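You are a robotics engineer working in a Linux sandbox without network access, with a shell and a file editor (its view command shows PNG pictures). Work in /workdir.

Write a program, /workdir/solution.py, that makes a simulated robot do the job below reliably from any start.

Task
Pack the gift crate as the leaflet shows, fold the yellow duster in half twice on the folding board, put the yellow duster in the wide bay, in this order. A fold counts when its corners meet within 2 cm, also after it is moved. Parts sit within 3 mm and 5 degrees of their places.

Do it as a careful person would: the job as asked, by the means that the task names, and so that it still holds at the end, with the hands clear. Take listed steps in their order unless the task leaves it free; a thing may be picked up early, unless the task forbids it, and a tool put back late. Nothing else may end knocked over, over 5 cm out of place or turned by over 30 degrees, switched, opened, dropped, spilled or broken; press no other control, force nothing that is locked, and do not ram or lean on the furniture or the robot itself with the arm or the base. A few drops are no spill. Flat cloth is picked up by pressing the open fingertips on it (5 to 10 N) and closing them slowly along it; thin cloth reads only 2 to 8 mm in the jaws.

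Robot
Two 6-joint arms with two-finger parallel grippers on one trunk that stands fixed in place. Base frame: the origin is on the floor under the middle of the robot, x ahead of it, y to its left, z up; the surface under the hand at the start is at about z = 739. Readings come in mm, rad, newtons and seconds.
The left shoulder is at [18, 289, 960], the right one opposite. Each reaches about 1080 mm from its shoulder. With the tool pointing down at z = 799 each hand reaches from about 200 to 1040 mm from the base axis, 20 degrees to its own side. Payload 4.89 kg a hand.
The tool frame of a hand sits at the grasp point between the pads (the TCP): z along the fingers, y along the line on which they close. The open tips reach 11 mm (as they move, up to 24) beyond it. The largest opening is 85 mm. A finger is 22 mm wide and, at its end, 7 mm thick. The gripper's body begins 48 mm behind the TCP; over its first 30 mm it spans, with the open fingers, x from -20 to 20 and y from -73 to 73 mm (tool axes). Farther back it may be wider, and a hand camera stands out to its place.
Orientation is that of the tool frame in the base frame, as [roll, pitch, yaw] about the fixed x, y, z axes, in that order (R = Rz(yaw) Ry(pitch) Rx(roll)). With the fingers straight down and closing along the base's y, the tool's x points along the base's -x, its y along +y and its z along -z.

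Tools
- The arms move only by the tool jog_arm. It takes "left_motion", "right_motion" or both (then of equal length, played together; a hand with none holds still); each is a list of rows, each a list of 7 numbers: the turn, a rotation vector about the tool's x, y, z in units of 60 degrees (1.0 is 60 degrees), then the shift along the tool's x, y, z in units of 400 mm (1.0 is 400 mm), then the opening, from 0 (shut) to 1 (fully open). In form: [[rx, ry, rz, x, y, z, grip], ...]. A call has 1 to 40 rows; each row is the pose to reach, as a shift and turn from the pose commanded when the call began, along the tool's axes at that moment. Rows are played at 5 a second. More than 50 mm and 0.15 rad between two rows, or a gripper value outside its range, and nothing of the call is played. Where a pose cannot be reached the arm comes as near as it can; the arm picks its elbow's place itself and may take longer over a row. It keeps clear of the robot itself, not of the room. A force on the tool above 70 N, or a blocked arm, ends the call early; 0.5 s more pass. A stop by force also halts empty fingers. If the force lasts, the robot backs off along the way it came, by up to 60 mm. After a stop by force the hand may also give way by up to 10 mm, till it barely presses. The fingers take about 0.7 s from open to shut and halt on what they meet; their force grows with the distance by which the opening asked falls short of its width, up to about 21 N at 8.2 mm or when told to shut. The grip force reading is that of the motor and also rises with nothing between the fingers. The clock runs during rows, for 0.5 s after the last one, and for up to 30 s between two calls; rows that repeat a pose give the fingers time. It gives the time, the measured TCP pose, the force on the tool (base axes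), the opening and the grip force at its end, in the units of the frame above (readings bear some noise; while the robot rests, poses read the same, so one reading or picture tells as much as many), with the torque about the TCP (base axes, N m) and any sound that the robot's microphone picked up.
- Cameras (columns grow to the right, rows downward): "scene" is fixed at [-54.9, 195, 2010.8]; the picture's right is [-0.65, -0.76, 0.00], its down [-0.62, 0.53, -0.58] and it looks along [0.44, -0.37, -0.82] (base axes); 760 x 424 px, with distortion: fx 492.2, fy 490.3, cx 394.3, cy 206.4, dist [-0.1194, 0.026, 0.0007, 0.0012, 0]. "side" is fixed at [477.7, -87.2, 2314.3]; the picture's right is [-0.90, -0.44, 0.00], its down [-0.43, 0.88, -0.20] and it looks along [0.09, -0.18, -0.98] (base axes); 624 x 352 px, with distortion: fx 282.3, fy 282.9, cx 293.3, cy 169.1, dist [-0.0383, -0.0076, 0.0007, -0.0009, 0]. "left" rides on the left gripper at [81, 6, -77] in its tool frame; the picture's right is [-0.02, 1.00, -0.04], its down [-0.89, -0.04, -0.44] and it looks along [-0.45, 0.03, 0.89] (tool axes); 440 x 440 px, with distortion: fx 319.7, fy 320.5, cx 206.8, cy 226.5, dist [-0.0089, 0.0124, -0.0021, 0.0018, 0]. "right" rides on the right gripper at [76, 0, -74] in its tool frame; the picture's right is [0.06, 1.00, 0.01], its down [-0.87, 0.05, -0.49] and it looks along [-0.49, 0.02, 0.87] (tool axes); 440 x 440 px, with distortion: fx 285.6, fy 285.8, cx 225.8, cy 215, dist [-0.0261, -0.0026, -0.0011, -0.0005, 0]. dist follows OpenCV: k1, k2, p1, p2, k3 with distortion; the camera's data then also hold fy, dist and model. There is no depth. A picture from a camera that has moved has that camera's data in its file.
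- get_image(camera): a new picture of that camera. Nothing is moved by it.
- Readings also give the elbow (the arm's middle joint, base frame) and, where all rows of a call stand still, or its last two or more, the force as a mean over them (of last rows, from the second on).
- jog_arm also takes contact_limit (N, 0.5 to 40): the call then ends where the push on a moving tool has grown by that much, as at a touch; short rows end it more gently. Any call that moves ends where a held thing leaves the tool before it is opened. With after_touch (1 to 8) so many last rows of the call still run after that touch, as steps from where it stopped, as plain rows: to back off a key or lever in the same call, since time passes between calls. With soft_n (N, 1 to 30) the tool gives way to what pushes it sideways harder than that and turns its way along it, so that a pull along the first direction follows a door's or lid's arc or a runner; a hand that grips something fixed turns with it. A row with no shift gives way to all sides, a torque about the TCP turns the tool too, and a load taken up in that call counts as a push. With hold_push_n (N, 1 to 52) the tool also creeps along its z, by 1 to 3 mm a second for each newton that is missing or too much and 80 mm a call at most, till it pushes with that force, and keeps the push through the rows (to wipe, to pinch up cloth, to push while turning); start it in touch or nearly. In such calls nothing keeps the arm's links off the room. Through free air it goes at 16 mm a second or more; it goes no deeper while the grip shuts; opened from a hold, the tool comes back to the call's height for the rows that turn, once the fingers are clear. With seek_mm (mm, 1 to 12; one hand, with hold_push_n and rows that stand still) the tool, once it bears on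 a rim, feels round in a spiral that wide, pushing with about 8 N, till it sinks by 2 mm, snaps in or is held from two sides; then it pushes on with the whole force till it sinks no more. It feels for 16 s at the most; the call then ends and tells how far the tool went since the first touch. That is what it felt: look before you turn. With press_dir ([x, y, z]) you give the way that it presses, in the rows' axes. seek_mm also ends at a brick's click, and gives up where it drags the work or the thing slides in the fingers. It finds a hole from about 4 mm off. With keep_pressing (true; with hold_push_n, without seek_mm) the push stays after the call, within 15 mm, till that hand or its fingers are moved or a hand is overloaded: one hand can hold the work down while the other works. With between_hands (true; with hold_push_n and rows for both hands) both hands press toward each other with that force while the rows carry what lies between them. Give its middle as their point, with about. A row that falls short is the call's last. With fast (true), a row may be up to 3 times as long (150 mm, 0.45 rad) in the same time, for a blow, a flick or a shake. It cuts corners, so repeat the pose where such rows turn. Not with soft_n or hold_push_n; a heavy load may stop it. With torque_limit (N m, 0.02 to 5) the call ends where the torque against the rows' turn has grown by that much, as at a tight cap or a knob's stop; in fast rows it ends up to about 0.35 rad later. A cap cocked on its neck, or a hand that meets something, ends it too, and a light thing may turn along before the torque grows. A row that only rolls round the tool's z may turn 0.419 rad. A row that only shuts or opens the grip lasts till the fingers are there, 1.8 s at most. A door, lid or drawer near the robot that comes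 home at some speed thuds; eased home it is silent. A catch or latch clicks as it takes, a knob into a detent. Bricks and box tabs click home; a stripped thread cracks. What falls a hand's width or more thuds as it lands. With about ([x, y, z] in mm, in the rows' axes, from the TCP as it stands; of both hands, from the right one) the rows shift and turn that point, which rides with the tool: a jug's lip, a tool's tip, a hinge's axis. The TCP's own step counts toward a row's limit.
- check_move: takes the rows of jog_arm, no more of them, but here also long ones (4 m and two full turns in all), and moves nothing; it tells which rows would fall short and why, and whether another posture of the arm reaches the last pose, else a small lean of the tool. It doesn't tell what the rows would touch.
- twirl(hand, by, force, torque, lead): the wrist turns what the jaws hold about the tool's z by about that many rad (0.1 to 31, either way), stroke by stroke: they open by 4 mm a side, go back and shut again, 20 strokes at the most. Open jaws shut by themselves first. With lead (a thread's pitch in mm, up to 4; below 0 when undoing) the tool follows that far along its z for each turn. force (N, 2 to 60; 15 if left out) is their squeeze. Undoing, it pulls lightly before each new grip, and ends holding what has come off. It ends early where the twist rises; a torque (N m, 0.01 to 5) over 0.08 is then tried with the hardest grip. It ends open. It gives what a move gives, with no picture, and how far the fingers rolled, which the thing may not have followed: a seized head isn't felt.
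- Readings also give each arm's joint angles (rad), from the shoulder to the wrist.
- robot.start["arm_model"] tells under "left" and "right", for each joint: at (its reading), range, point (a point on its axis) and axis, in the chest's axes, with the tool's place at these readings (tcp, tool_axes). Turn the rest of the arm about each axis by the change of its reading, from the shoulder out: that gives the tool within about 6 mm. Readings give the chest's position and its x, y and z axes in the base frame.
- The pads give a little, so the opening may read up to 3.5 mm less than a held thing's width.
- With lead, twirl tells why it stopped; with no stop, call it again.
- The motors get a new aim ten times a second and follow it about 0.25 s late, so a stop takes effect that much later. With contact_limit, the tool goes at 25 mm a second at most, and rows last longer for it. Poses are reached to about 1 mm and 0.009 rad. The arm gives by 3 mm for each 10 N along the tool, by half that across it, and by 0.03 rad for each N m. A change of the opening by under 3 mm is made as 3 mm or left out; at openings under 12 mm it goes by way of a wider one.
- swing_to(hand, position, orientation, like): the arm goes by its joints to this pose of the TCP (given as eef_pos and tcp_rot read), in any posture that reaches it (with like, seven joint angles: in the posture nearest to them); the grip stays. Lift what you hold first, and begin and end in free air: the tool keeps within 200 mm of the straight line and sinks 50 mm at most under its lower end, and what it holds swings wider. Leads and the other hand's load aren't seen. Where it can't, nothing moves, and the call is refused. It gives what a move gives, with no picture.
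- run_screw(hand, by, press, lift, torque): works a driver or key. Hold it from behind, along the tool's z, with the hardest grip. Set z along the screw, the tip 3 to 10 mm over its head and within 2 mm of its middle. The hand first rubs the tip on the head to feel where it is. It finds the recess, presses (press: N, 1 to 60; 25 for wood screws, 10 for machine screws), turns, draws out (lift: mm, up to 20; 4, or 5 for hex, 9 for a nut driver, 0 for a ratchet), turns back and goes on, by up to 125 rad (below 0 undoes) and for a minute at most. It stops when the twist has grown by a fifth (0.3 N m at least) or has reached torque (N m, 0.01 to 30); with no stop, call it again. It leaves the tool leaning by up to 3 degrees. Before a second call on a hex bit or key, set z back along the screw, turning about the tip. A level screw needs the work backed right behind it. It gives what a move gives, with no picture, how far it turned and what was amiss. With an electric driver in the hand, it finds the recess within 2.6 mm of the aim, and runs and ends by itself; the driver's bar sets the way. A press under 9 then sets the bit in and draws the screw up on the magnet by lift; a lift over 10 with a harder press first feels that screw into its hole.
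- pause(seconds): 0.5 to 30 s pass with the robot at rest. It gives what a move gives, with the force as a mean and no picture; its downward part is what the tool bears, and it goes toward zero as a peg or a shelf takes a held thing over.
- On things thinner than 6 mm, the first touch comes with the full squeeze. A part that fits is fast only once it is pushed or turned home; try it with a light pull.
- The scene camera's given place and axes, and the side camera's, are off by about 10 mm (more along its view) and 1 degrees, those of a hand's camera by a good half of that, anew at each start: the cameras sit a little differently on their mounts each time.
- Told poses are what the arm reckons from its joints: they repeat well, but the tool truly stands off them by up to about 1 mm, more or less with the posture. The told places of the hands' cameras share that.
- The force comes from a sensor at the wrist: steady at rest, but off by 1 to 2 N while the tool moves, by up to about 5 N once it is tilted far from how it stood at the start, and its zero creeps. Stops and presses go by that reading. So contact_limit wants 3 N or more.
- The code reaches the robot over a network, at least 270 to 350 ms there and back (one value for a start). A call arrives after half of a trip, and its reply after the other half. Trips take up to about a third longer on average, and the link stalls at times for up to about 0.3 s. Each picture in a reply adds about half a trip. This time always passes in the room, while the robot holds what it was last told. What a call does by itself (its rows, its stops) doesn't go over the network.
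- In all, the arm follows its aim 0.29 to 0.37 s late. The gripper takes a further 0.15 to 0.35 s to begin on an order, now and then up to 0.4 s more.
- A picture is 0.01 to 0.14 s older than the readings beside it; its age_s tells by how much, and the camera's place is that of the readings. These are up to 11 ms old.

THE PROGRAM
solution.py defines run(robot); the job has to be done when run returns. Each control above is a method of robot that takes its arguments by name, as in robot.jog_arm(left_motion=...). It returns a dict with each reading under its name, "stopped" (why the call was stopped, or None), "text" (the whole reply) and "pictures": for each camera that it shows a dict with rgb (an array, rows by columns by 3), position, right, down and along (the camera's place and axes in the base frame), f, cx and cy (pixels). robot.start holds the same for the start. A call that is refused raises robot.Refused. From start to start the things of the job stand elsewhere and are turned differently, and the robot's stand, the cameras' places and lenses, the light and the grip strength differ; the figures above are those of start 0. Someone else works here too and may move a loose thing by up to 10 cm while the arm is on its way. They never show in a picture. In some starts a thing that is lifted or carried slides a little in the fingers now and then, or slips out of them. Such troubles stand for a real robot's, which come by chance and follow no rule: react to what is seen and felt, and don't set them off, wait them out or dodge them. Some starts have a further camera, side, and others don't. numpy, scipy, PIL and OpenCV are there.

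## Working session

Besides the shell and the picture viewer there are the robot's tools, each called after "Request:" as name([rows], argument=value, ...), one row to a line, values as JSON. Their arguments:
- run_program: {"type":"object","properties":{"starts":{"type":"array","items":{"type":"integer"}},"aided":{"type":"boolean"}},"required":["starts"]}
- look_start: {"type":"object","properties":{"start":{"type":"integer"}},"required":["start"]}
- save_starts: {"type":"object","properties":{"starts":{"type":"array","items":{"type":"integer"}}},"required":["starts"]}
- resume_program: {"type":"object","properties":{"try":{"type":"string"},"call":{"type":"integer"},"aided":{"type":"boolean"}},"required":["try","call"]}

Start 0 reads:
t: 0.0
left_eef_pos: [546.5, 123.5, 1032.0]
left_tcp_rot: [3.141, 0.0, 3.142]
left_wrist_force: [0.0, 0.0, 0.0]
left_torque: [0.0, 0.0, 0.0]
left_width: 85.1
left_grip_force: 0.1
left_joint angles: [0.309, 0.18, 0.0, 1.66, 1.84, 1.571, 0.309]
left_elbow: [130.0, 389.9, 1378.1]
right_eef_pos: [472.6, -301.6, 1077.1]
right_tcp_rot: [3.141, 0.0, -3.142]
right_wrist_force: [0.0, 0.0, 0.0]
right_torque: [0.0, 0.0, 0.0]
right_width: 85.1
right_grip_force: 0.1
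right_joint angles: [-0.038, -0.19, 0.0, 1.909, 1.721, 1.571, -0.038]
right_elbow: [-20.0, -410.0, 1377.1]
chest position: [-0.2, -0.1, 960.1]
chest axes: [[1.0, 0.0, 0.0], [0.0, 1.0, 0.0], [0.0, 0.0, 1.0]]
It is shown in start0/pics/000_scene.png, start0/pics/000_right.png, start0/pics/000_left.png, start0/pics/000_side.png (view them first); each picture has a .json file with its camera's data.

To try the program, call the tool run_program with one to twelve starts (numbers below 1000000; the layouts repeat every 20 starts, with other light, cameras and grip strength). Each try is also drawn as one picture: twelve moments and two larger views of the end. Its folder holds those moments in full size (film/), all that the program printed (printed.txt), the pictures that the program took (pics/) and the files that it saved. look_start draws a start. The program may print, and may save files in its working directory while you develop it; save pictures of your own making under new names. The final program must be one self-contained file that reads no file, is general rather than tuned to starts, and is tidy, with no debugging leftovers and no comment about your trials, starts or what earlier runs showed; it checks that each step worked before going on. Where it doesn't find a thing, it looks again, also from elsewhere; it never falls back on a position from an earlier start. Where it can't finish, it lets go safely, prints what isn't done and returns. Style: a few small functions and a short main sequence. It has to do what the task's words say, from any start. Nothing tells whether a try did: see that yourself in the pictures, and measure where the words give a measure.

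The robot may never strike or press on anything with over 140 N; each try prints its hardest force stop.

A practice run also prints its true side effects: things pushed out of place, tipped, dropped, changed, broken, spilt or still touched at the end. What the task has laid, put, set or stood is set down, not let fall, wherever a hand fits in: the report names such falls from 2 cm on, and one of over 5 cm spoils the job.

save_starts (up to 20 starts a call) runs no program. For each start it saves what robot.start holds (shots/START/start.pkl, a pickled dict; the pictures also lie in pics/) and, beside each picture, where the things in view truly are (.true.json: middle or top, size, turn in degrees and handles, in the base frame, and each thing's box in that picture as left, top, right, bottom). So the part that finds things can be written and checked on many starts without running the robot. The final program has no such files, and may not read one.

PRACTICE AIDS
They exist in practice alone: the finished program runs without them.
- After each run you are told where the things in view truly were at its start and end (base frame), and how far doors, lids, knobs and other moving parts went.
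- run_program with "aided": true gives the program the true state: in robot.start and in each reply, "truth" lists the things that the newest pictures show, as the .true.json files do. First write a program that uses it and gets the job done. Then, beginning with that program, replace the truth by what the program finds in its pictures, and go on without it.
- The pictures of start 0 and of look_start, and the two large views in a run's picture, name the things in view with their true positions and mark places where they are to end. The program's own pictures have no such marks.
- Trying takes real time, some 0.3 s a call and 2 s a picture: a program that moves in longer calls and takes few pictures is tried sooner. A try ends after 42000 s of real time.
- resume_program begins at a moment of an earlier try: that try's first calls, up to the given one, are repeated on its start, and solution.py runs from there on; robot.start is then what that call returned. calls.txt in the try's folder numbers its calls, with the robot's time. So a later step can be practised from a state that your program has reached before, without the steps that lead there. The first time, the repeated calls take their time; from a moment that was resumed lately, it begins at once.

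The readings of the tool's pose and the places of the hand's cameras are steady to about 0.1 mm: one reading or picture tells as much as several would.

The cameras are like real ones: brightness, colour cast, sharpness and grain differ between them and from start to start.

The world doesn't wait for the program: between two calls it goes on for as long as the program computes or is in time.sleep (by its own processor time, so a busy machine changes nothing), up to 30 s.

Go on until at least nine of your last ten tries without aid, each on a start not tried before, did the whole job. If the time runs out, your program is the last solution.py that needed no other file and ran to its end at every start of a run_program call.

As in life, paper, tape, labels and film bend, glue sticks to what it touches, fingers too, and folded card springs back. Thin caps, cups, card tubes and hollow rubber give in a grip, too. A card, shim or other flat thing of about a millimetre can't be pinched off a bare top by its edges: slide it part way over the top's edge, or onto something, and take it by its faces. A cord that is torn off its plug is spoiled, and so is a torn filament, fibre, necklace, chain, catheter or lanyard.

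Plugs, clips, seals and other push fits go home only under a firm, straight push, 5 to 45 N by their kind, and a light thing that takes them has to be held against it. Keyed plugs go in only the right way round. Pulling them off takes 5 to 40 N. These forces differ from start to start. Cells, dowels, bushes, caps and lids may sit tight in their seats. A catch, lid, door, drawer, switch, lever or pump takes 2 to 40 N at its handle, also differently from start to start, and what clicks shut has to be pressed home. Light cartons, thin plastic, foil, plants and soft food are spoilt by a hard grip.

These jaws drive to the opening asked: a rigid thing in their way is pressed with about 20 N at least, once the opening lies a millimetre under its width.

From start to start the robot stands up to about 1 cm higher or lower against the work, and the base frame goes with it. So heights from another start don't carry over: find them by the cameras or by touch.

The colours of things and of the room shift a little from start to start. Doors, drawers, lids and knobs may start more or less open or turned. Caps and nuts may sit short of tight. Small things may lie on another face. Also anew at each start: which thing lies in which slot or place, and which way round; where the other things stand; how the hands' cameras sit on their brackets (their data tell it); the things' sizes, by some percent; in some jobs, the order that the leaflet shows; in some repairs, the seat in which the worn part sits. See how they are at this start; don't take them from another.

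```bash
cd /workdir; ls -laR . | head -50; cat start0/pics/*.json; nproc; free -g
```

```text
.:
total 16
drwxr-xr-x  4 agent agent 4096 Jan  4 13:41 .
drwxr-xr-x 22 root  root  4096 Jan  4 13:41 ..
drwxr-xr-x  2 agent agent 4096 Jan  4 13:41 pics
drwxr-xr-x  3 agent agent 4096 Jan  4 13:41 start0

./pics:
total 8
drwxr-xr-x 2 agent agent 4096 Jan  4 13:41 .
drwxr-xr-x 4 agent agent 4096 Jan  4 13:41 ..

./start0:
total 12
drwxr-xr-x 3 agent agent 4096 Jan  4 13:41 .
drwxr-xr-x 4 agent agent 4096 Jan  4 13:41 ..
drwxr-xr-x 2 agent agent 4096 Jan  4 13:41 pics

./start0/pics:
total 1316
drwxr-xr-x 2 agent agent   4096 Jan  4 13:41 .
drwxr-xr-x 3 agent agent   4096 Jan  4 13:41 ..
-rw-r--r-- 1 agent agent    274 Jan  1  1970 000_left.json
-rw-r--r-- 1 agent agent 211225 Jan  1  1970 000_left.png
-rw-r--r-- 1 agent agent    279 Jan  1  1970 000_right.json
-rw-r--r-- 1 agent agent 323466 Jan  1  1970 000_right.png
-rw-r--r-- 1 agent agent    272 Jan  1  1970 000_scene.json
-rw-r--r-- 1 agent agent 426081 Jan  1  1970 000_scene.png
-rw-r--r-- 1 agent agent    277 Jan  1  1970 000_side.json
-rw-r--r-- 1 agent agent 354899 Jan  1  1970 000_side.png
{"position": [465.6, 131.0, 1108.6], "right": [0.026, 0.9987, 0.0439], "down": [0.8945, -0.0429, 0.4451], "along": [0.4463, 0.0277, -0.8944], "f": 319.7, "cx": 206.8, "cy": 226.5, "fy": 320.5, "dist": [-0.0089, 0.0124, -0.0021, 0.0018, 0], "model": "radial", "age_s": 0.027}{"position": [395.6, -302.0, 1152.1], "right": [-0.0548, 0.9985, -0.0062], "down": [0.8693, 0.0507, 0.4916], "along": [0.4911, 0.0217, -0.8707], "f": 285.6, "cx": 225.8, "cy": 215.0, "fy": 285.8, "dist": [-0.0261, -0.0026, -0.0011, -0.0005, 0], "model": "radial", "age_s": 0.033}{"position": [-54.9, 195.0, 2010.8], "right": [-0.645, -0.7642, 0.0], "down": [-0.6241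, 0.5268, -0.577], "along": [0.4409, -0.3722, -0.8168], "f": 492.2, "cx": 394.3, "cy": 206.4, "fy": 490.3, "dist": [-0.1194, 0.026, 0.0007, 0.0012, 0], "model": "radial", "age_s": 0.044}{"position": [477.7, -87.2, 2314.3], "right": [-0.8986, -0.4388, 0.0], "down": [-0.4298, 0.8802, -0.2016], "along": [0.0884, -0.1811, -0.9795], "f": 282.3, "cx": 293.3, "cy": 169.1, "fy": 282.9, "dist": [-0.0383, -0.0076, 0.0007, -0.0009, 0], "model": "radial", "age_s": 0.017}2
               total        used        free      shared  buff/cache   available
Mem:               3           0           3           0           0           3
Swap:              0           0           0
```

View /workdir/start0/pics/000_scene.png

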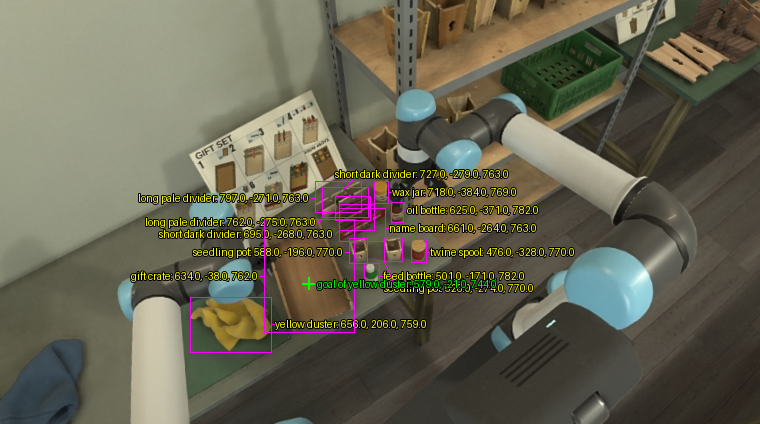

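View /workdir/start0/pics/000_right.png

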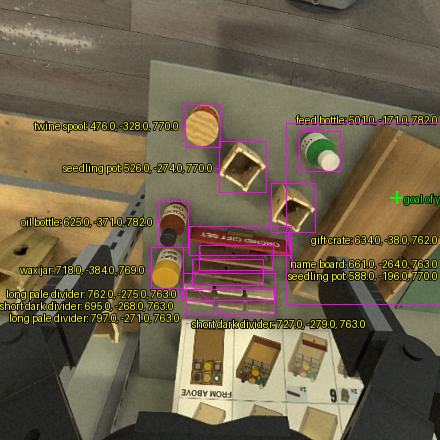

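View /workdir/start0/pics/000_left.png

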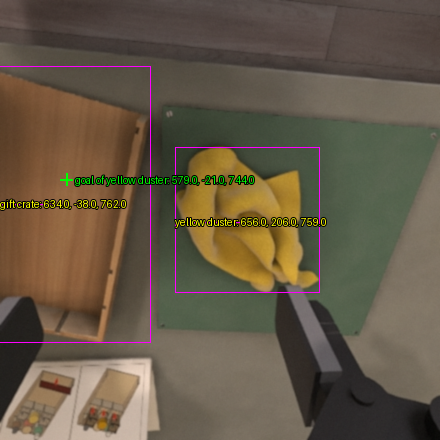

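View /workdir/start0/pics/000_side.png

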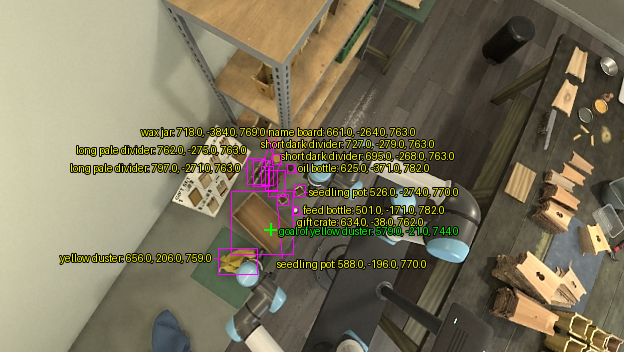

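Request:
save_starts(starts=[0,1,2,3,4,5,6,7,8,9,10,11,12,13,14,15,16,17,18,19])

```text
shots/0: start.pkl, pics/000_scene.true.json, pics/000_right.true.json, pics/000_left.true.json, pics/000_side.true.json
shots/1: start.pkl, pics/000_scene.true.json, pics/000_right.true.json, pics/000_left.true.json, pics/000_side.true.json
shots/2: start.pkl, pics/000_scene.true.json, pics/000_right.true.json, pics/000_left.true.json, pics/000_side.true.json
shots/3: start.pkl, pics/000_scene.true.json, pics/000_right.true.json, pics/000_left.true.json, pics/000_side.true.json
shots/4: start.pkl, pics/000_scene.true.json, pics/000_right.true.json, pics/000_left.true.json, pics/000_side.true.json
shots/5: start.pkl, pics/000_scene.true.json, pics/000_right.true.json, pics/000_left.true.json, pics/000_side.true.json
shots/6: start.pkl, pics/000_scene.true.json, pics/000_right.true.json, pics/000_left.true.json, pics/000_side.true.json
shots/7: start.pkl, pics/000_scene.true.json, pics/000_right.true.json, pics/000_left.true.json, pics/000_side.true.json
shots/8: start.pkl, pics/000_scene.true.json, pics/000_right.true.json, pics/000_left.true.json, pics/000_side.true.json
shots/9: start.pkl, pics/000_scene.true.json, pics/000_right.true.json, pics/000_left.true.json, pics/000_side.true.json
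shots/10: start.pkl, pics/000_scene.true.json, pics/000_right.true.json, pics/000_left.true.json, pics/000_side.true.json
shots/11: start.pkl, pics/000_scene.true.json, pics/000_right.true.json, pics/000_left.true.json, pics/000_side.true.json
shots/12: start.pkl, pics/000_scene.true.json, pics/000_right.true.json, pics/000_left.true.json, pics/000_side.true.json
shots/13: start.pkl, pics/000_scene.true.json, pics/000_right.true.json, pics/000_left.true.json, pics/000_side.true.json
shots/14: start.pkl, pics/000_scene.true.json, pics/000_right.true.json, pics/000_left.true.json, pics/000_side.true.json
shots/15: start.pkl, pics/000_scene.true.json, pics/000_right.true.json, pics/000_left.true.json, pics/000_side.true.json
shots/16: start.pkl, pics/000_scene.true.json, pics/000_right.true.json, pics/000_left.true.json, pics/000_side.true.json
shots/17: start.pkl, pics/000_scene.true.json, pics/000_right.true.json, pics/000_left.true.json, pics/000_side.true.json
shots/18: start.pkl, pics/000_scene.true.json, pics/000_right.true.json, pics/000_left.true.json, pics/000_side.true.json
shots/19: start.pkl, pics/000_scene.true.json, pics/000_right.true.json, pics/000_left.true.json, pics/000_side.true.json
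```

```bash
cd /workdir; ls shots/0 shots/0/pics; cat shots/0/pics/000_scene.true.json; echo; python3 -c "
import pickle
d=pickle.load(open('shots/0/start.pkl','rb'))
for k,v in d.items():
    if k=='pictures':
        for c,p in v.items(): print(c,{a:(b.shape if hasattr(b,'shape') else b) for a,b in p.items()})
    else: print(k,v)
"; python3 -c "import cv2,scipy,numpy,sys;print(cv2.__version__,scipy.__version__,numpy.__version__,sys.version)"; pip list 2>/dev/null
```

```text
shots/0:
pics
start.pkl

shots/0/pics:
000_left.json
000_left.png
000_left.true.json
000_right.json
000_right.png
000_right.true.json
000_scene.json
000_scene.png
000_scene.true.json
000_side.json
000_side.png
000_side.true.json
{"time_s": 0.0, "things": [{"name": "long pale divider", "centre": [762.0, -275.0, 763.0], "size": [165.0, 5.0, 39.0], "yaw": -96.0, "tilt": 0, "foot_top_z": [744.0, 782.0], "box": [322, 187, 368, 217]}, {"name": "short dark divider", "centre": [695.0, -268.0, 763.0], "size": [123.0, 5.0, 39.0], "yaw": -96.0, "tilt": 0, "foot_top_z": [744.0, 782.0], "box": [339, 204, 374, 230]}, {"name": "long pale divider", "centre": [797.0, -271.0, 763.0], "size": [165.0, 5.0, 39.0], "yaw": -97.0, "tilt": 0, "foot_top_z": [744.0, 782.0], "box": [315, 181, 361, 212]}, {"name": "short dark divider", "centre": [727.0, -279.0, 763.0], "size": [123.0, 5.0, 39.0], "yaw": -98.0, "tilt": 0, "foot_top_z": [744.0, 782.0], "box": [335, 196, 370, 220]}, {"name": "name board", "centre": [661.0, -264.0, 763.0], "size": [165.0, 5.0, 39.0], "yaw": -96.0, "tilt": 0, "foot_top_z": [744.0, 782.0], "box": [339, 208, 385, 241]}, {"name": "feed bottle", "centre": [501.0, -171.0, 782.0], "size": [37.0, 37.0, 87.0], "yaw": 104.0, "tilt": 0, "foot_top_z": [739.0, 826.0], "box": [364, 263, 379, 287]}, {"name":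 "twine spool", "centre": [476.0, -328.0, 770.0], "size": [42.0, 42.0, 63.0], "yaw": -69.0, "tilt": 0, "foot_top_z": [739.0, 802.0], "box": [411, 239, 426, 262]}, {"name": "oil bottle", "centre": [625.0, -371.0, 782.0], "size": [37.0, 37.0, 87.0], "yaw": 167.0, "tilt": 0, "foot_top_z": [739.0, 826.0], "box": [391, 202, 403, 222]}, {"name": "seedling pot", "centre": [588.0, -196.0, 770.0], "size": [45.0, 45.0, 62.0], "yaw": 156.0, "tilt": 0, "foot_top_z": [739.0, 801.0], "box": [349, 238, 367, 263]}, {"name": "wax jar", "centre": [718.0, -384.0, 769.0], "size": [44.0, 44.0, 61.0], "yaw": -3.0, "tilt": 0, "foot_top_z": [739.0, 800.0], "box": [374, 181, 388, 203]}, {"name": "seedling pot", "centre": [526.0, -274.0, 770.0], "size": [45.0, 45.0, 62.0], "yaw": 149.0, "tilt": 0, "foot_top_z": [739.0, 801.0], "box": [384, 237, 402, 261]}, {"name": "yellow duster", "centre": [656.0, 206.0, 759.0], "corners": [[746.0, 212.0, 750.0], [726.0, 296.0, 768.0], [583.0, 259.0, 744.0], [574.0, 132.0, 750.0]], "top_z": 791.0, "own_corners": [[726.0, 296.0, 768.0], [745.0, 225.0, 744.0], [578.0, 151.0, 744.0], [647.0, 267.0, 749.0]], "lies_open": 0.32, "box": [190, 297, 271, 352]}, {"name": "folding board", "top": [682.0, 247.0, 744.0], "size": [320.0, 320.0], "yaw": -96.0}, {"name": "wide bay", "top": [579.0, -21.0, 744.0], "size": [160.0, 161.0], "yaw": -107.0}, {"name": "gift crate", "centre": [634.0, -38.0, 762.0], "size": [176.0, 302.0, 47.0], "yaw": -107.0, "tilt": 0, "foot_top_z": [739.0, 785.0], "box": [264, 219, 354, 332]}]}
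stopped None
text t: 0.0
left_eef_pos: [546.5, 123.5, 1032.0]
left_tcp_rot: [3.141, 0.0, 3.142]
left_wrist_force: [0.0, 0.0, 0.0]
left_torque: [0.0, 0.0, 0.0]
left_width: 85.1
left_grip_force: 0.1
left_joint angles: [0.309, 0.18, 0.0, 1.66, 1.84, 1.571, 0.309]
left_elbow: [130.0, 389.9, 1378.1]
right_eef_pos: [472.6, -301.6, 1077.1]
right_tcp_rot: [3.141, 0.0, -3.142]
right_wrist_force: [0.0, 0.0, 0.0]
right_torque: [0.0, 0.0, 0.0]
right_width: 85.1
right_grip_force: 0.1
right_joint angles: [-0.038, -0.19, 0.0, 1.909, 1.721, 1.571, -0.038]
right_elbow: [-20.0, -410.0, 1377.1]
chest position: [-0.2, -0.1, 960.1]
chest axes: [[1.0, 0.0, 0.0], [0.0, 1.0, 0.0], [0.0, 0.0, 1.0]]
t 0.0
left_eef_pos [546.5, 123.5, 1032.0]
left_tcp_rot [3.141, 0.0, 3.142]
left_wrist_force [0.0, 0.0, 0.0]
left_torque [0.0, 0.0, 0.0]
left_width 85.1
left_grip_force 0.1
left_joint angles [0.309, 0.18, 0.0, 1.66, 1.84, 1.571, 0.309]
left_elbow [130.0, 389.9, 1378.1]
right_eef_pos [472.6, -301.6, 1077.1]
right_tcp_rot [3.141, 0.0, -3.142]
right_wrist_force [0.0, 0.0, 0.0]
right_torque [0.0, 0.0, 0.0]
right_width 85.1
right_grip_force 0.1
right_joint angles [-0.038, -0.19, 0.0, 1.909, 1.721, 1.571, -0.038]
right_elbow [-20.0, -410.0, 1377.1]
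chest position [-0.2, -0.1, 960.1]
chest axes [[1.0, 0.0, 0.0], [0.0, 1.0, 0.0], [0.0, 0.0, 1.0]]
scene {'position': (3,), 'right': (3,), 'down': (3,), 'along': (3,), 'f': 492.2, 'cx': 394.3, 'cy': 206.4, 'fy': 490.3, 'dist': (5,), 'model': 'radial', 'age_s': 0.044, 'rgb': (424, 760, 3)}
right {'position': (3,), 'right': (3,), 'down': (3,), 'along': (3,), 'f': 285.6, 'cx': 225.8, 'cy': 215.0, 'fy': 285.8, 'dist': (5,), 'model': 'radial', 'age_s': 0.033, 'rgb': (440, 440, 3)}
left {'position': (3,), 'right': (3,), 'down': (3,), 'along': (3,), 'f': 319.7, 'cx': 206.8, 'cy': 226.5, 'fy': 320.5, 'dist': (5,), 'model': 'radial', 'age_s': 0.027, 'rgb': (440, 440, 3)}
side {'position': (3,), 'right': (3,), 'down': (3,), 'along': (3,), 'f': 282.3, 'cx': 293.3, 'cy': 169.1, 'fy': 282.9, 'dist': (5,), 'model': 'radial', 'age_s': 0.017, 'rgb': (352, 624, 3)}
arm_model {'left': {'at': [0.30927, 0.17959, 0.0, 1.65998, 1.83905, 1.56992, 0.30945], 'range': [[-2.96706, 2.96706], [-1.65806, 1.95477], [0.0, 0.0], [0.03491, 2.86234], [-1.15192, 4.76475], [-2.96706, 2.96706], [-3.05433, 3.05433]], 'point': [[60.0, 420.0, 0.0], [18.0, 288.5, 0.0], [18.0, 288.5, 0.0], [130.2, 390.2, 418.2], [490.2, 275.2, 314.1], [451.5, 154.2, 314.1], [546.7, 123.7, 214.0]], 'axis': [[0.0, 0.0, -1.0], [0.3044, 0.9526, 0.0], [0.0, 0.0, 0.0], [0.3044, 0.9526, 0.0], [-0.3044, -0.9526, 0.0], [0.9526, -0.3044, -0.0005], [0.0007, 0.0006, 1.0]], 'slides': [False, False, False, False, False, False, False], 'tcp': [546.6, 123.6, 72.0], 'tool_axes': [[-1.0, -0.0002, 0.0007], [-0.0002, 1.0, -0.0006], [-0.0007, -0.0006, -1.0]]}, 'right': {'at': [-0.03822, -0.18989, 0.0, 1.90974, 1.72072, 1.57062, -0.03805], 'range': [[-2.96706, 2.96706], [-1.65806, 1.95477], [0.0, 0.0], [0.03491, 2.86234], [-1.15192, 4.76475], [-2.96706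, 2.96706], [-3.05433, 3.05433]], 'point': [[60.0, -420.0, 0.0], [65.3, -282.1, 0.0], [65.3, -282.1, 0.0], [-19.9, -409.9, 417.4], [367.5, -424.8, 359.1], [372.4, -297.9, 359.1], [472.4, -301.7, 259.2]], 'axis': [[0.0, 0.0, 1.0], [0.0382, 0.9993, 0.0], [0.0, 0.0, 0.0], [0.0382, 0.9993, 0.0], [-0.0382, -0.9993, 0.0], [-0.9993, 0.0382, -0.0008], [0.0008, 0.0001, -1.0]], 'slides': [False, False, False, False, False, False, False], 'tcp': [472.5, -301.6, 117.2], 'tool_axes': [[-1.0, 0.0002, -0.0008], [0.0002, 1.0, 0.0001], [0.0008, 0.0001, -1.0]]}}
4.12.0 1.16.1 2.3.5 3.13.15 (main, Aug  5 2026, 12:25:43) [GCC 15.3.0]
```

```bash
cd /workdir; mkdir -p v; cat > summ.py <<'E'
import json,pickle,glob,numpy as np
for s in range(20):
    th={}
    d=pickle.load(open(f'shots/{s}/start.pkl','rb'))
    T=json.load(open(f'shots/{s}/pics/000_scene.true.json'))['things']
    print('==',s,d['left_eef_pos'],d['right_eef_pos'],{c:(p['rgb'].shape[:2],p['f']) for c,p in d['pictures'].items()})
    for t in T:
        t.pop('box',None); t.pop('corners',None)
        print('   ',*t.values())
E
python3 summ.py | head -150
python3 -c "
import cv2,numpy as np
for k in range(2):
  ims=[cv2.imread(f'shots/{s}/pics/000_scene.png') for s in range(k*6,k*6+6)]
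  cv2.imwrite(f'v/m{k}.png',np.vstack([np.hstack(ims[i:i+2]) for i in (0,2,4)]))
"
```

```text
== 0 [546.5, 123.5, 1032.0] [472.6, -301.6, 1077.1] {'scene': ((424, 760), 492.2), 'right': ((440, 440), 285.6), 'left': ((440, 440), 319.7), 'side': ((352, 624), 282.3)}
    long pale divider [762.0, -275.0, 763.0] [165.0, 5.0, 39.0] -96.0 0 [744.0, 782.0]
    short dark divider [695.0, -268.0, 763.0] [123.0, 5.0, 39.0] -96.0 0 [744.0, 782.0]
    long pale divider [797.0, -271.0, 763.0] [165.0, 5.0, 39.0] -97.0 0 [744.0, 782.0]
    short dark divider [727.0, -279.0, 763.0] [123.0, 5.0, 39.0] -98.0 0 [744.0, 782.0]
    name board [661.0, -264.0, 763.0] [165.0, 5.0, 39.0] -96.0 0 [744.0, 782.0]
    feed bottle [501.0, -171.0, 782.0] [37.0, 37.0, 87.0] 104.0 0 [739.0, 826.0]
    twine spool [476.0, -328.0, 770.0] [42.0, 42.0, 63.0] -69.0 0 [739.0, 802.0]
    oil bottle [625.0, -371.0, 782.0] [37.0, 37.0, 87.0] 167.0 0 [739.0, 826.0]
    seedling pot [588.0, -196.0, 770.0] [45.0, 45.0, 62.0] 156.0 0 [739.0, 801.0]
    wax jar [718.0, -384.0, 769.0] [44.0, 44.0, 61.0] -3.0 0 [739.0, 800.0]
    seedling pot [526.0, -274.0, 770.0] [45.0, 45.0, 62.0] 149.0 0 [739.0, 801.0]
    yellow duster [656.0, 206.0, 759.0] 791.0 [[726.0, 296.0, 768.0], [745.0, 225.0, 744.0], [578.0, 151.0, 744.0], [647.0, 267.0, 749.0]] 0.32
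    folding board [682.0, 247.0, 744.0] [320.0, 320.0] -96.0
    wide bay [579.0, -21.0, 744.0] [160.0, 161.0] -107.0
    gift crate [634.0, -38.0, 762.0] [176.0, 302.0, 47.0] -107.0 0 [739.0, 785.0]
== 1 [544.4, 133.8, 983.3] [501.3, -398.7, 1019.0] {'scene': ((424, 760), 524.1), 'right': ((440, 440), 284.9), 'left': ((440, 440), 294.3), 'side': ((352, 624), 479.2)}
    long pale divider [660.0, -335.0, 758.0] [173.0, 5.0, 41.0] 84.0 0 [737.0, 778.0]
    short dark divider [696.0, -339.0, 758.0] [129.0, 5.0, 41.0] -96.0 0 [737.0, 778.0]
    long pale divider [802.0, -350.0, 758.0] [173.0, 5.0, 41.0] -96.0 0 [737.0, 778.0]
    short dark divider [732.0, -340.0, 758.0] [129.0, 5.0, 41.0] -96.0 0 [737.0, 778.0]
    name board [765.0, -360.0, 758.0] [173.0, 5.0, 41.0] 85.0 0 [737.0, 778.0]
    feed bottle [448.0, -367.0, 778.0] [39.0, 39.0, 91.0] 140.0 0 [732.0, 824.0]
    twine spool [586.0, -232.0, 765.0] [44.0, 44.0, 66.0] 16.0 0 [732.0, 798.0]
    oil bottle [496.0, -266.0, 778.0] [39.0, 39.0, 91.0] -174.0 0 [732.0, 824.0]
    seedling pot [570.0, -386.0, 765.0] [47.0, 47.0, 65.0] 165.0 0 [732.0, 797.0]
    wax jar [691.0, -457.0, 764.0] [46.0, 46.0, 64.0] -82.0 0 [732.0, 796.0]
    seedling pot [563.0, -304.0, 765.0] [47.0, 47.0, 65.0] -123.0 0 [732.0, 797.0]
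    yellow duster [664.0, 200.0, 754.0] 788.0 [[719.0, 267.0, 738.0], [750.0, 199.0, 753.0], [563.0, 125.0, 738.0], [652.0, 275.0, 750.0]] 0.32
    folding board [681.0, 175.0, 737.0] [320.0, 320.0] -96.0
    wide bay [586.0, -89.0, 738.0] [168.0, 169.0] -96.0
    gift crate [646.0, -96.0, 757.0] [184.0, 316.0, 49.0] -96.0 0 [732.0, 781.0]
== 2 [457.1, 467.3, 1052.8] [558.5, -50.5, 997.4] {'scene': ((424, 760), 522.5), 'right': ((440, 440), 290.0), 'left': ((440, 440), 267.6), 'side': ((352, 624), 410.5)}
    long pale divider [713.0, 52.0, 764.0] [161.0, 5.0, 38.0] -77.0 0 [745.0, 783.0]
    short dark divider [648.0, 41.0, 764.0] [120.0, 5.0, 38.0] -76.0 0 [745.0, 783.0]
    long pale divider [746.0, 60.0, 764.0] [161.0, 5.0, 38.0] -77.0 0 [745.0, 783.0]
    short dark divider [683.0, 36.0, 764.0] [120.0, 5.0, 38.0] -77.0 0 [745.0, 783.0]
    name board [614.0, 38.0, 764.0] [161.0, 5.0, 38.0] -74.0 0 [745.0, 783.0]
    feed bottle [501.0, 56.0, 783.0] [36.0, 36.0, 85.0] -84.0 0 [740.0, 825.0]
    twine spool [497.0, -128.0, 771.0] [41.0, 41.0, 62.0] -44.0 0 [740.0, 802.0]
    oil bottle [430.0, 38.0, 783.0] [36.0, 36.0, 85.0] 61.0 0 [740.0, 825.0]
    seedling pot [576.0, -70.0, 771.0] [44.0, 44.0, 61.0] -84.0 0 [740.0, 801.0]
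    wax jar [527.0, -1.0, 770.0] [43.0, 43.0, 60.0] 102.0 0 [740.0, 800.0]
    seedling pot [448.0, -63.0, 771.0] [44.0, 44.0, 61.0] -60.0 0 [740.0, 801.0]
    yellow duster [439.0, 507.0, 761.0] 801.0 [[501.0, 590.0, 759.0], [524.0, 527.0, 752.0], [342.0, 417.0, 746.0], [409.0, 580.0, 754.0]] 0.34
    folding board [462.0, 516.0, 745.0] [320.0, 320.0] -77.0
    wide bay [468.0, 241.0, 746.0] [156.0, 157.0] -83.0
    gift crate [524.0, 248.0, 763.0] [171.0, 294.0, 45.0] -83.0 0 [740.0, 786.0]
    wooden pot [888.0, -220.0, 1208.0] [101.0, 105.0, 154.0] -74.0 0 [1131.0, 1285.0]
== 3 [673.4, 322.9, 992.4] [574.4, -203.5, 1050.1] {'scene': ((424, 760), 529.4), 'right': ((440, 440), 299.1), 'left': ((440, 440), 257.5), 'side': ((352, 624), 433.2)}
    long pale divider [584.0, -97.0, 767.0] [157.0, 5.0, 37.0] -84.0 0 [748.0, 785.0]
    short dark divider [616.0, -94.0, 767.0] [117.0, 5.0, 37.0] -84.0 0 [748.0, 785.0]
    long pale divider [712.0, -84.0, 767.0] [157.0, 5.0, 37.0] -84.0 0 [748.0, 785.0]
    short dark divider [648.0, -90.0, 767.0] [117.0, 5.0, 37.0] -84.0 0 [748.0, 785.0]
    name board [680.0, -87.0, 767.0] [157.0, 5.0, 37.0] -84.0 0 [748.0, 785.0]
    feed bottle [511.0, -72.0, 785.0] [35.0, 35.0, 83.0] -146.0 0 [744.0, 827.0]
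    twine spool [452.0, -74.0, 774.0] [40.0, 40.0, 60.0] -22.0 0 [744.0, 804.0]
    oil bottle [380.0, -57.0, 785.0] [35.0, 35.0, 83.0] 131.0 0 [744.0, 827.0]
    seedling pot [538.0, -181.0, 773.0] [42.0, 42.0, 59.0] 64.0 0 [744.0, 803.0]
    wax jar [444.0, -208.0, 773.0] [42.0, 42.0, 58.0] 36.0 0 [744.0, 802.0]
    seedling pot [389.0, -124.0, 773.0] [42.0, 42.0, 59.0] 104.0 0 [744.0, 803.0]
    yellow duster [515.0, 427.0, 766.0] 803.0 [[591.0, 508.0, 758.0], [596.0, 433.0, 765.0], [417.0, 363.0, 749.0], [501.0, 491.0, 772.0]] 0.31
    folding board [493.0, 406.0, 749.0] [320.0, 320.0] -84.0
    wide bay [455.0, 139.0, 749.0] [152.0, 153.0] -94.0
    leaflet [857.0, 157.0, 883.0] [441.0, 202.0, 278.0] -76.0 0 [744.0, 1022.0]
    gift crate [510.0, 136.0, 766.0] [167.0, 287.0, 44.0] -94.0 0 [744.0, 788.0]
== 4 [545.1, 128.4, 1002.7] [617.6, -358.6, 1078.6] {'scene': ((424, 760), 529.4), 'right': ((440, 440), 270.6), 'left': ((440, 440), 310.2), 'side': ((352, 624), 422.2)}
    long pale divider [699.0, -271.0, 759.0] [170.0, 5.0, 40.0] -95.0 0 [739.0, 779.0]
    short dark divider [629.0, -265.0, 759.0] [127.0, 5.0, 40.0] -95.0 0 [739.0, 779.0]
    long pale divider [734.0, -274.0, 759.0] [170.0, 5.0, 40.0] -95.0 0 [739.0, 779.0]
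    short dark divider [664.0, -268.0, 759.0] [127.0, 5.0, 40.0] -95.0 0 [739.0, 779.0]
    name board [594.0, -262.0, 759.0] [170.0, 5.0, 40.0] -95.0 0 [739.0, 779.0]
    feed bottle [400.0, -287.0, 779.0] [38.0, 38.0, 90.0] -174.0 0 [734.0, 824.0]
    twine spool [466.0, -256.0, 767.0] [43.0, 43.0, 65.0] 39.0 0 [734.0, 799.0]
    oil bottle [462.0, -157.0, 779.0] [38.0, 38.0, 90.0] -11.0 0 [734.0, 824.0]
    seedling pot [537.0, -362.0, 766.0] [46.0, 46.0, 64.0] 163.0 0 [734.0, 798.0]
    wax jar [406.0, -360.0, 766.0] [45.0, 45.0, 63.0] 40.0 0 [734.0, 797.0]
    seedling pot [540.0, -190.0, 766.0] [46.0, 46.0, 64.0] 90.0 0 [734.0, 798.0]
    yellow duster [600.0, 210.0, 755.0] 791.0 [[700.0, 288.0, 756.0], [686.0, 237.0, 746.0], [499.0, 153.0, 740.0], [564.0, 277.0, 757.0]] 0.31
    folding board [603.0, 249.0, 739.0] [320.0, 320.0] -95.0
    wide bay [507.0, -22.0, 740.0] [165.0, 166.0] -108.0
    wooden pot [779.0, -583.0, 1205.0] [96.0, 100.0, 160.0] -93.0 0 [1125.0, 1285.0]
    gift crate [563.0, -40.0, 758.0] [181.0, 310.0, 48.0] -108.0 0 [734.0, 782.0]
== 5 [578.3, 471.6, 1080.7] [607.0, -58.5, 1033.4] {'scene': ((424, 760), 497.0), 'right': ((440, 440), 302.5), 'left': ((440, 440), 268.8), 'side': ((352, 624), 402.2)}
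    long pale divider [789.0, -18.0, 760.0] [175.0, 5.0, 41.0] -80.0 0 [739.0, 780.0]
    short dark divider [718.0, -25.0, 760.0] [131.0, 5.0, 41.0] -80.0 0 [739.0, 780.0]
    long pale divider [824.0, -5.0, 760.0] [175.0, 5.0, 41.0] -80.0 0 [739.0, 780.0]
    short dark divider [753.0, -18.0, 760.0] [131.0, 5.0, 41.0] -80.0 0 [739.0, 780.0]
    name board [680.0, -22.0, 760.0] [175.0, 5.0, 41.0] -80.0 0 [739.0, 780.0]
    feed bottle [535.0, -170.0, 780.0] [39.0, 39.0, 93.0] -139.0 0 [734.0, 827.0]
    twine spool [580.0, 24.0, 767.0] [44.0, 44.0, 67.0] 9.0 0 [734.0, 801.0]
    oil bottle [595.0, -165.0, 780.0] [39.0, 39.0, 93.0] -175.0 0 [734.0, 827.0]
    seedling pot [743.0, -146.0, 767.0] [47.0, 47.0, 66.0] 96.0 0 [734.0, 800.0]
    wax jar [497.0, -95.0, 766.0] [46.0, 46.0, 65.0] 161.0 0 [734.0, 799.0]
    seedling pot [489.0, 10.0, 767.0] [47.0, 47.0, 66.0] 162.0 0 [734.0, 800.0]
    yellow duster [531.0, 472.0, 757.0] 791.0 [[613.0, 556.0, 755.0], [616.0, 508.0, 742.0], [429.0, 402.0, 740.0], [529.0, 533.0, 749.0]] 0.31
    folding board [560.0, 465.0, 739.0] [320.0, 320.0] -80.0
    wide bay [527.0, 184.0, 740.0] [170.0, 171.0] -80.0
    gift crate [588.0, 195.0, 759.0] [186.0, 320.0, 49.0] -80.0 0 [734.0, 783.0]
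    wooden pot [946.0, -293.0, 1205.0] [96.0, 100.0, 161.0] -77.0 0 [1125.0, 1286.0]
== 6 [553.7, 89.9, 1075.5] [533.0, -467.8, 1058.7] {'scene': ((424, 760), 445.9), 'right': ((440, 440), 260.2), 'left': ((440, 440), 285.0), 'side': ((352, 624), 477.5)}
    long pale divider [706.0, -343.0, 772.0] [181.0, 5.0, 43.0] -98.0 0 [751.0, 794.0]
    short dark divider [632.0, -332.0, 772.0] [135.0, 5.0, 43.0] -98.0 0 [751.0, 794.0]
    long pale divider [743.0, -348.0, 772.0] [181.0, 5.0, 43.0] -98.0 0 [751.0, 794.0]
    short dark divider [669.0, -337.0, 772.0] [135.0, 5.0, 43.0] -98.0 0 [751.0, 794.0]
    name board [595.0, -326.0, 772.0] [181.0, 5.0, 43.0] -98.0 0 [751.0, 794.0]
    feed bottle [498.0, -251.0, 794.0] [40.0, 40.0, 96.0] -137.0 0 [746.0, 842.0]
    twine spool [408.0, -335.0, 780.0] [46.0, 46.0, 69.0] 154.0 0 [746.0, 815.0]
    oil bottle [444.0, -272.0, 794.0] [40.0, 40.0, 96.0] 169.0 0 [746.0, 842.0]
    seedling pot [496.0, -358.0, 780.0] [49.0, 49.0, 68.0] -133.0 0 [746.0, 814.0]
    wax jar [400.0, -399.0, 779.0] [48.0, 48.0, 67.0] 157.0 0 [746.0, 813.0]
    seedling pot [648.0, -462.0, 780.0] [49.0, 49.0, 68.0] 82.0 0 [746.0, 814.0]
    yellow duster [616.0, 173.0, 767.0] 804.0 [[714.0, 225.0, 756.0], [708.0, 145.0, 758.0], [495.0, 153.0, 751.0], [634.0, 237.0, 770.0]] 0.31
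    folding board [641.0, 182.0, 751.0] [320.0, 320.0] -98.0
    wide bay [528.0, -111.0, 752.0] [176.0, 177.0] -99.0
    wooden pot [763.0, -659.0, 1218.0] [101.0, 105.0, 163.0] -96.0 0 [1136.0, 1299.0]
    gift crate [590.0, -121.0, 771.0] [193.0, 331.0, 51.0] -99.0 0 [746.0, 797.0]
== 7 [551.2, 100.7, 1002.0] [528.7, -500.4, 1053.1] {'scene': ((424, 760), 446.5), 'right': ((440, 440), 286.1), 'left': ((440, 440), 276.2), 'side': ((352, 624), 369.6)}
    long pale divider [770.0, -377.0, 766.0] [170.0, 5.0, 40.0] 78.0 0 [746.0, 787.0]
    short dark divider [665.0, -366.0, 766.0] [127.0, 5.0, 40.0] -102.0 0 [746.0, 786.0]
    long pale divider [699.0, -373.0, 766.0] [170.0, 5.0, 40.0] 78.0 0 [746.0, 786.0]
    short dark divider [733.0, -380.0, 766.0] [127.0, 5.0, 40.0] -102.0 0 [746.0, 786.0]
    name board [630.0, -359.0, 766.0] [170.0, 5.0, 40.0] -102.0 0 [746.0, 786.0]
    feed bottle [655.0, -491.0, 786.0] [38.0, 38.0, 90.0] 158.0 0 [741.0, 831.0]
    twine spool [542.0, -248.0, 774.0] [43.0, 43.0, 65.0] -96.0 0 [741.0, 806.0]
    oil bottle [476.0, -232.0, 786.0] [38.0, 38.0, 90.0] -6.0 0 [741.0, 831.0]
    seedling pot [534.0, -441.0, 774.0] [46.0, 46.0, 64.0] -53.0 0 [742.0, 806.0]
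    wax jar [463.0, -428.0, 773.0] [45.0, 45.0, 63.0] -40.0 0 [741.0, 804.0]
    seedling pot [523.0, -338.0, 774.0] [46.0, 46.0, 64.0] 73.0 0 [742.0, 806.0]
    yellow duster [725.0, 117.0, 763.0] 805.0 [[823.0, 183.0, 763.0], [829.0, 118.0, 747.0], [613.0, 49.0, 747.0], [670.0, 205.0, 747.0]] 0.37
    folding board [702.0, 147.0, 746.0] [320.0, 320.0] -102.0
    wide bay [575.0, -99.0, 747.0] [165.0, 166.0] -103.0
    gift crate [633.0, -112.0, 765.0] [181.0, 311.0, 48.0] -103.0 0 [741.0, 789.0]
    wooden pot [774.0, -700.0, 1211.0] [98.0, 102.0, 157.0] -100.0 0 [1132.0, 1289.0]
== 8 [639.9, 472.6, 1071.2] [547.6, -119.7, 1056.2] {'scene': ((424, 760), 397.7), 'right': ((440, 440), 304.1), 'left': ((440, 440), 298.3), 'side': ((352, 624), 434.7)}
    long pale divider [783.0, 16.0, 769.0] [182.0, 5.0, 43.0] -76.0 0 [748.0, 790.0]
    short dark divider [711.0, -3.0, 769.0] [136.0, 5.0, 43.0] -76.0 0 [748.0, 790.0]
    long pale divider [820.0, 25.0, 769.0] [182.0, 5.0, 43.0] -76.0 0 [748.0, 790.0]
    short dark divider [747.0, 6.0, 769.0] [136.0, 5.0, 43.0] -76.0 0 [748.0, 790.0]
    name board [674.0, -12.0, 769.0] [182.0, 5.0, 43.0] -76.0 0 [748.0, 790.0]
    feed bottle [479.0, 30.0, 790.0] [41.0, 41.0, 96.0] -63.0 0 [742.0, 839.0]
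    twine spool [576.0, -156.0, 777.0] [46.0, 46.0, 70.0] -134.0 0 [742.0, 812.0]
    oil bottle [480.0, -63.0, 790.0] [41.0, 41.0, 96.0] 17.0 0 [742.0, 839.0]
    seedling pot [633.0, -113.0, 777.0] [49.0, 49.0, 69.0] -63.0 0 [742.0, 811.0]
    wax jar [512.0, -151.0, 776.0] [48.0, 48.0, 67.0] -174.0 0 [742.0, 810.0]
    seedling pot [601.0, -30.0, 777.0] [49.0, 49.0, 69.0] -157.0 0 [742.0, 811.0]
    yellow duster [514.0, 462.0, 762.0] 803.0 [[547.0, 541.0, 748.0], [606.0, 484.0, 751.0], [427.0, 394.0, 748.0], [480.0, 523.0, 751.0]] 0.34
    folding board [520.0, 475.0, 747.0] [320.0, 320.0] -76.0
    wide bay [526.0, 195.0, 748.0] [177.0, 178.0] -82.0
    gift crate [589.0, 204.0, 768.0] [194.0, 333.0, 51.0] -82.0 0 [742.0, 794.0]Traceback (most recent call last):
  File "/workdir/summ.py", line 9, in <module>
    print('   ',*t.values())
    ~~~~~^^^^^^^^^^^^^^^^^^^
BrokenPipeError: [Errno 32] Broken pipe
```

View /workdir/v/m0.png

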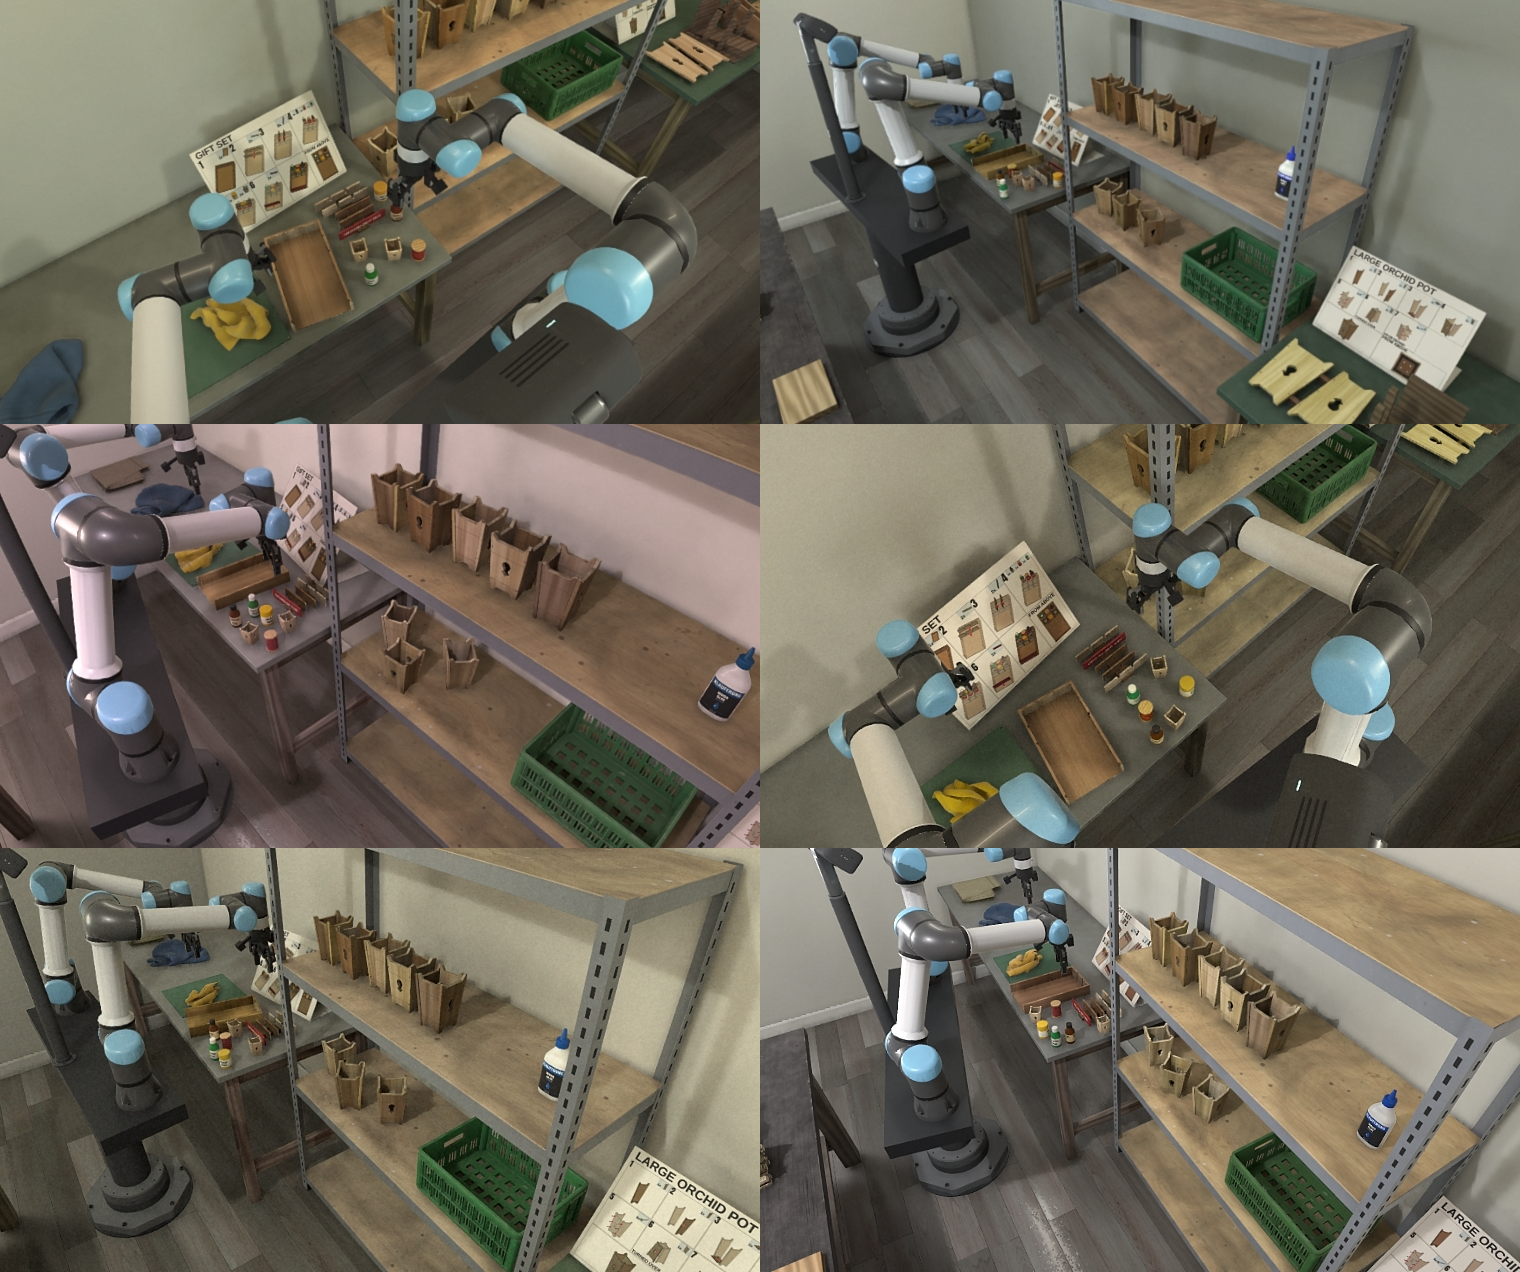

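```bash
cd /workdir; cat > base.py <<'E'
import numpy as np, cv2, pickle
from scipy.spatial.transform import Rotation as Rot

def down(yaw=0.0, pitch=0.0, roll=0.0):
    """fingers down, camera behind; pitch>0 tips fingers forward"""
    return (Rot.from_euler('z',yaw)*Rot.from_euler('y',-pitch)*Rot.from_euler('x',roll)).as_matrix()@np.diag([-1.,1,-1])

class Arm:
    def __init__(s, robot, name):
        s.robot=robot; s.name=name; s.take(robot.start); s.sync(); s.grip=min(1,s.width/85)
    def take(s,r):
        n=s.name; s.r=r
        s.pos=np.array(r[n+'_eef_pos'],float); s.rot=Rot.from_euler('xyz',r[n+'_tcp_rot']).as_matrix()
        s.width=r[n+'_width']; s.force=np.array(r[n+'_wrist_force'])
    def sync(s):
        s.p=s.pos.copy(); s.R=s.rot.copy()
    def rows(s,poses):
        return [list(Rot.from_matrix(s.R.T@R).as_rotvec()/(np.pi/3))+list(s.R.T@(p-s.p)/400)+[g] for p,R,g in poses]
    def path(s,p=None,R=None,g=None,step=45,ang=0.14):
        p=s.p if p is None else np.array(p,float); R=s.R if R is None else R; g=s.grip if g is None else g
        rv=Rot.from_matrix(s.R.T@R).as_rotvec()
        n=max(1,int(np.ceil(max(np.linalg.norm(p-s.p)/step,np.linalg.norm(rv)/ang))))
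        return [(s.p+(p-s.p)*k/n,s.R@Rot.from_rotvec(rv*k/n).as_matrix(),g) for k in range(1,n+1)]
    def play(s,poses,**kw):
        for i in range(0,len(poses),20):
            ch=poses[i:i+20]
            r=s.robot.jog_arm(**{s.name+'_motion':[[float(x) for x in row] for row in s.rows(ch)]},**kw)
            s.take(r); s.p,s.R,s.grip=ch[-1]
            if r['stopped']:
                print('stopped',r['stopped']); s.sync(); break
        return r
    def go(s,p=None,R=None,g=None,step=45,**kw):
        return s.play(s.path(p,R,g,step),**kw)
    def look(s):
        return s.robot.get_image(camera=s.name)['pictures'][s.name]
    def view(s,target,dist,yaw=0,pitch=0,g=None):
        R=down(yaw,pitch); c=np.array([79,0,-76.]); a=np.array([-0.3,0,0.954])
        s.go(np.array(target)-R@(c+a*dist),R,g)
        return s.look()
E
cat > ex1.py <<'E'
def run(robot):
    print(robot.start['truth'])
    L=Arm(robot,'left'); R=Arm(robot,'right')
    r=L.go([500,450,1050]); print(r['text'], r.keys(), r['pictures'].keys())
    y=np.radians(14)
    R.view([857,157,883],330,y,np.radians(35)); print(R.p,R.pos)
    R.view([857-100*np.sin(y),157+100*np.cos(y),883],210,y,np.radians(35)); print(R.p,R.pos)
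    R.view([857+100*np.sin(y),157-100*np.cos(y),883],210,y,np.radians(35)); print(R.p,R.pos)
    R.view([510,136,760],300,0,np.radians(-17)); print(R.p,R.pos)
    R.view([580,136,760],180,0,0); print(R.p,R.pos)
    R.view([440,136,760],180,0,np.radians(-17)); print(R.p,R.pos)
    R.view([510,136,760],220,np.radians(80),np.radians(20)); print(R.p,R.pos)
    R.view([650,-90,770],220,0,np.radians(-17)); print(R.p,R.pos)
    R.view([650,-90,770],200,0,np.radians(25)); print(R.p,R.pos)
    R.view([650,-90,770],200,np.radians(60),np.radians(10)); print(R.p,R.pos)
    R.view([450,-130,770],280,0,np.radians(-17)); print(R.p,R.pos)
    R.view([450,-130,770],240,0,np.radians(20)); print(R.p,R.pos)
    L.view([510,420,770],250,0,np.radians(-17)); print(L.p,L.pos)
    r=robot.get_image(camera='left'); print(r.keys(), r['text'])
E
cat base.py ex1.py > solution.py
```

```text
(no output)
```

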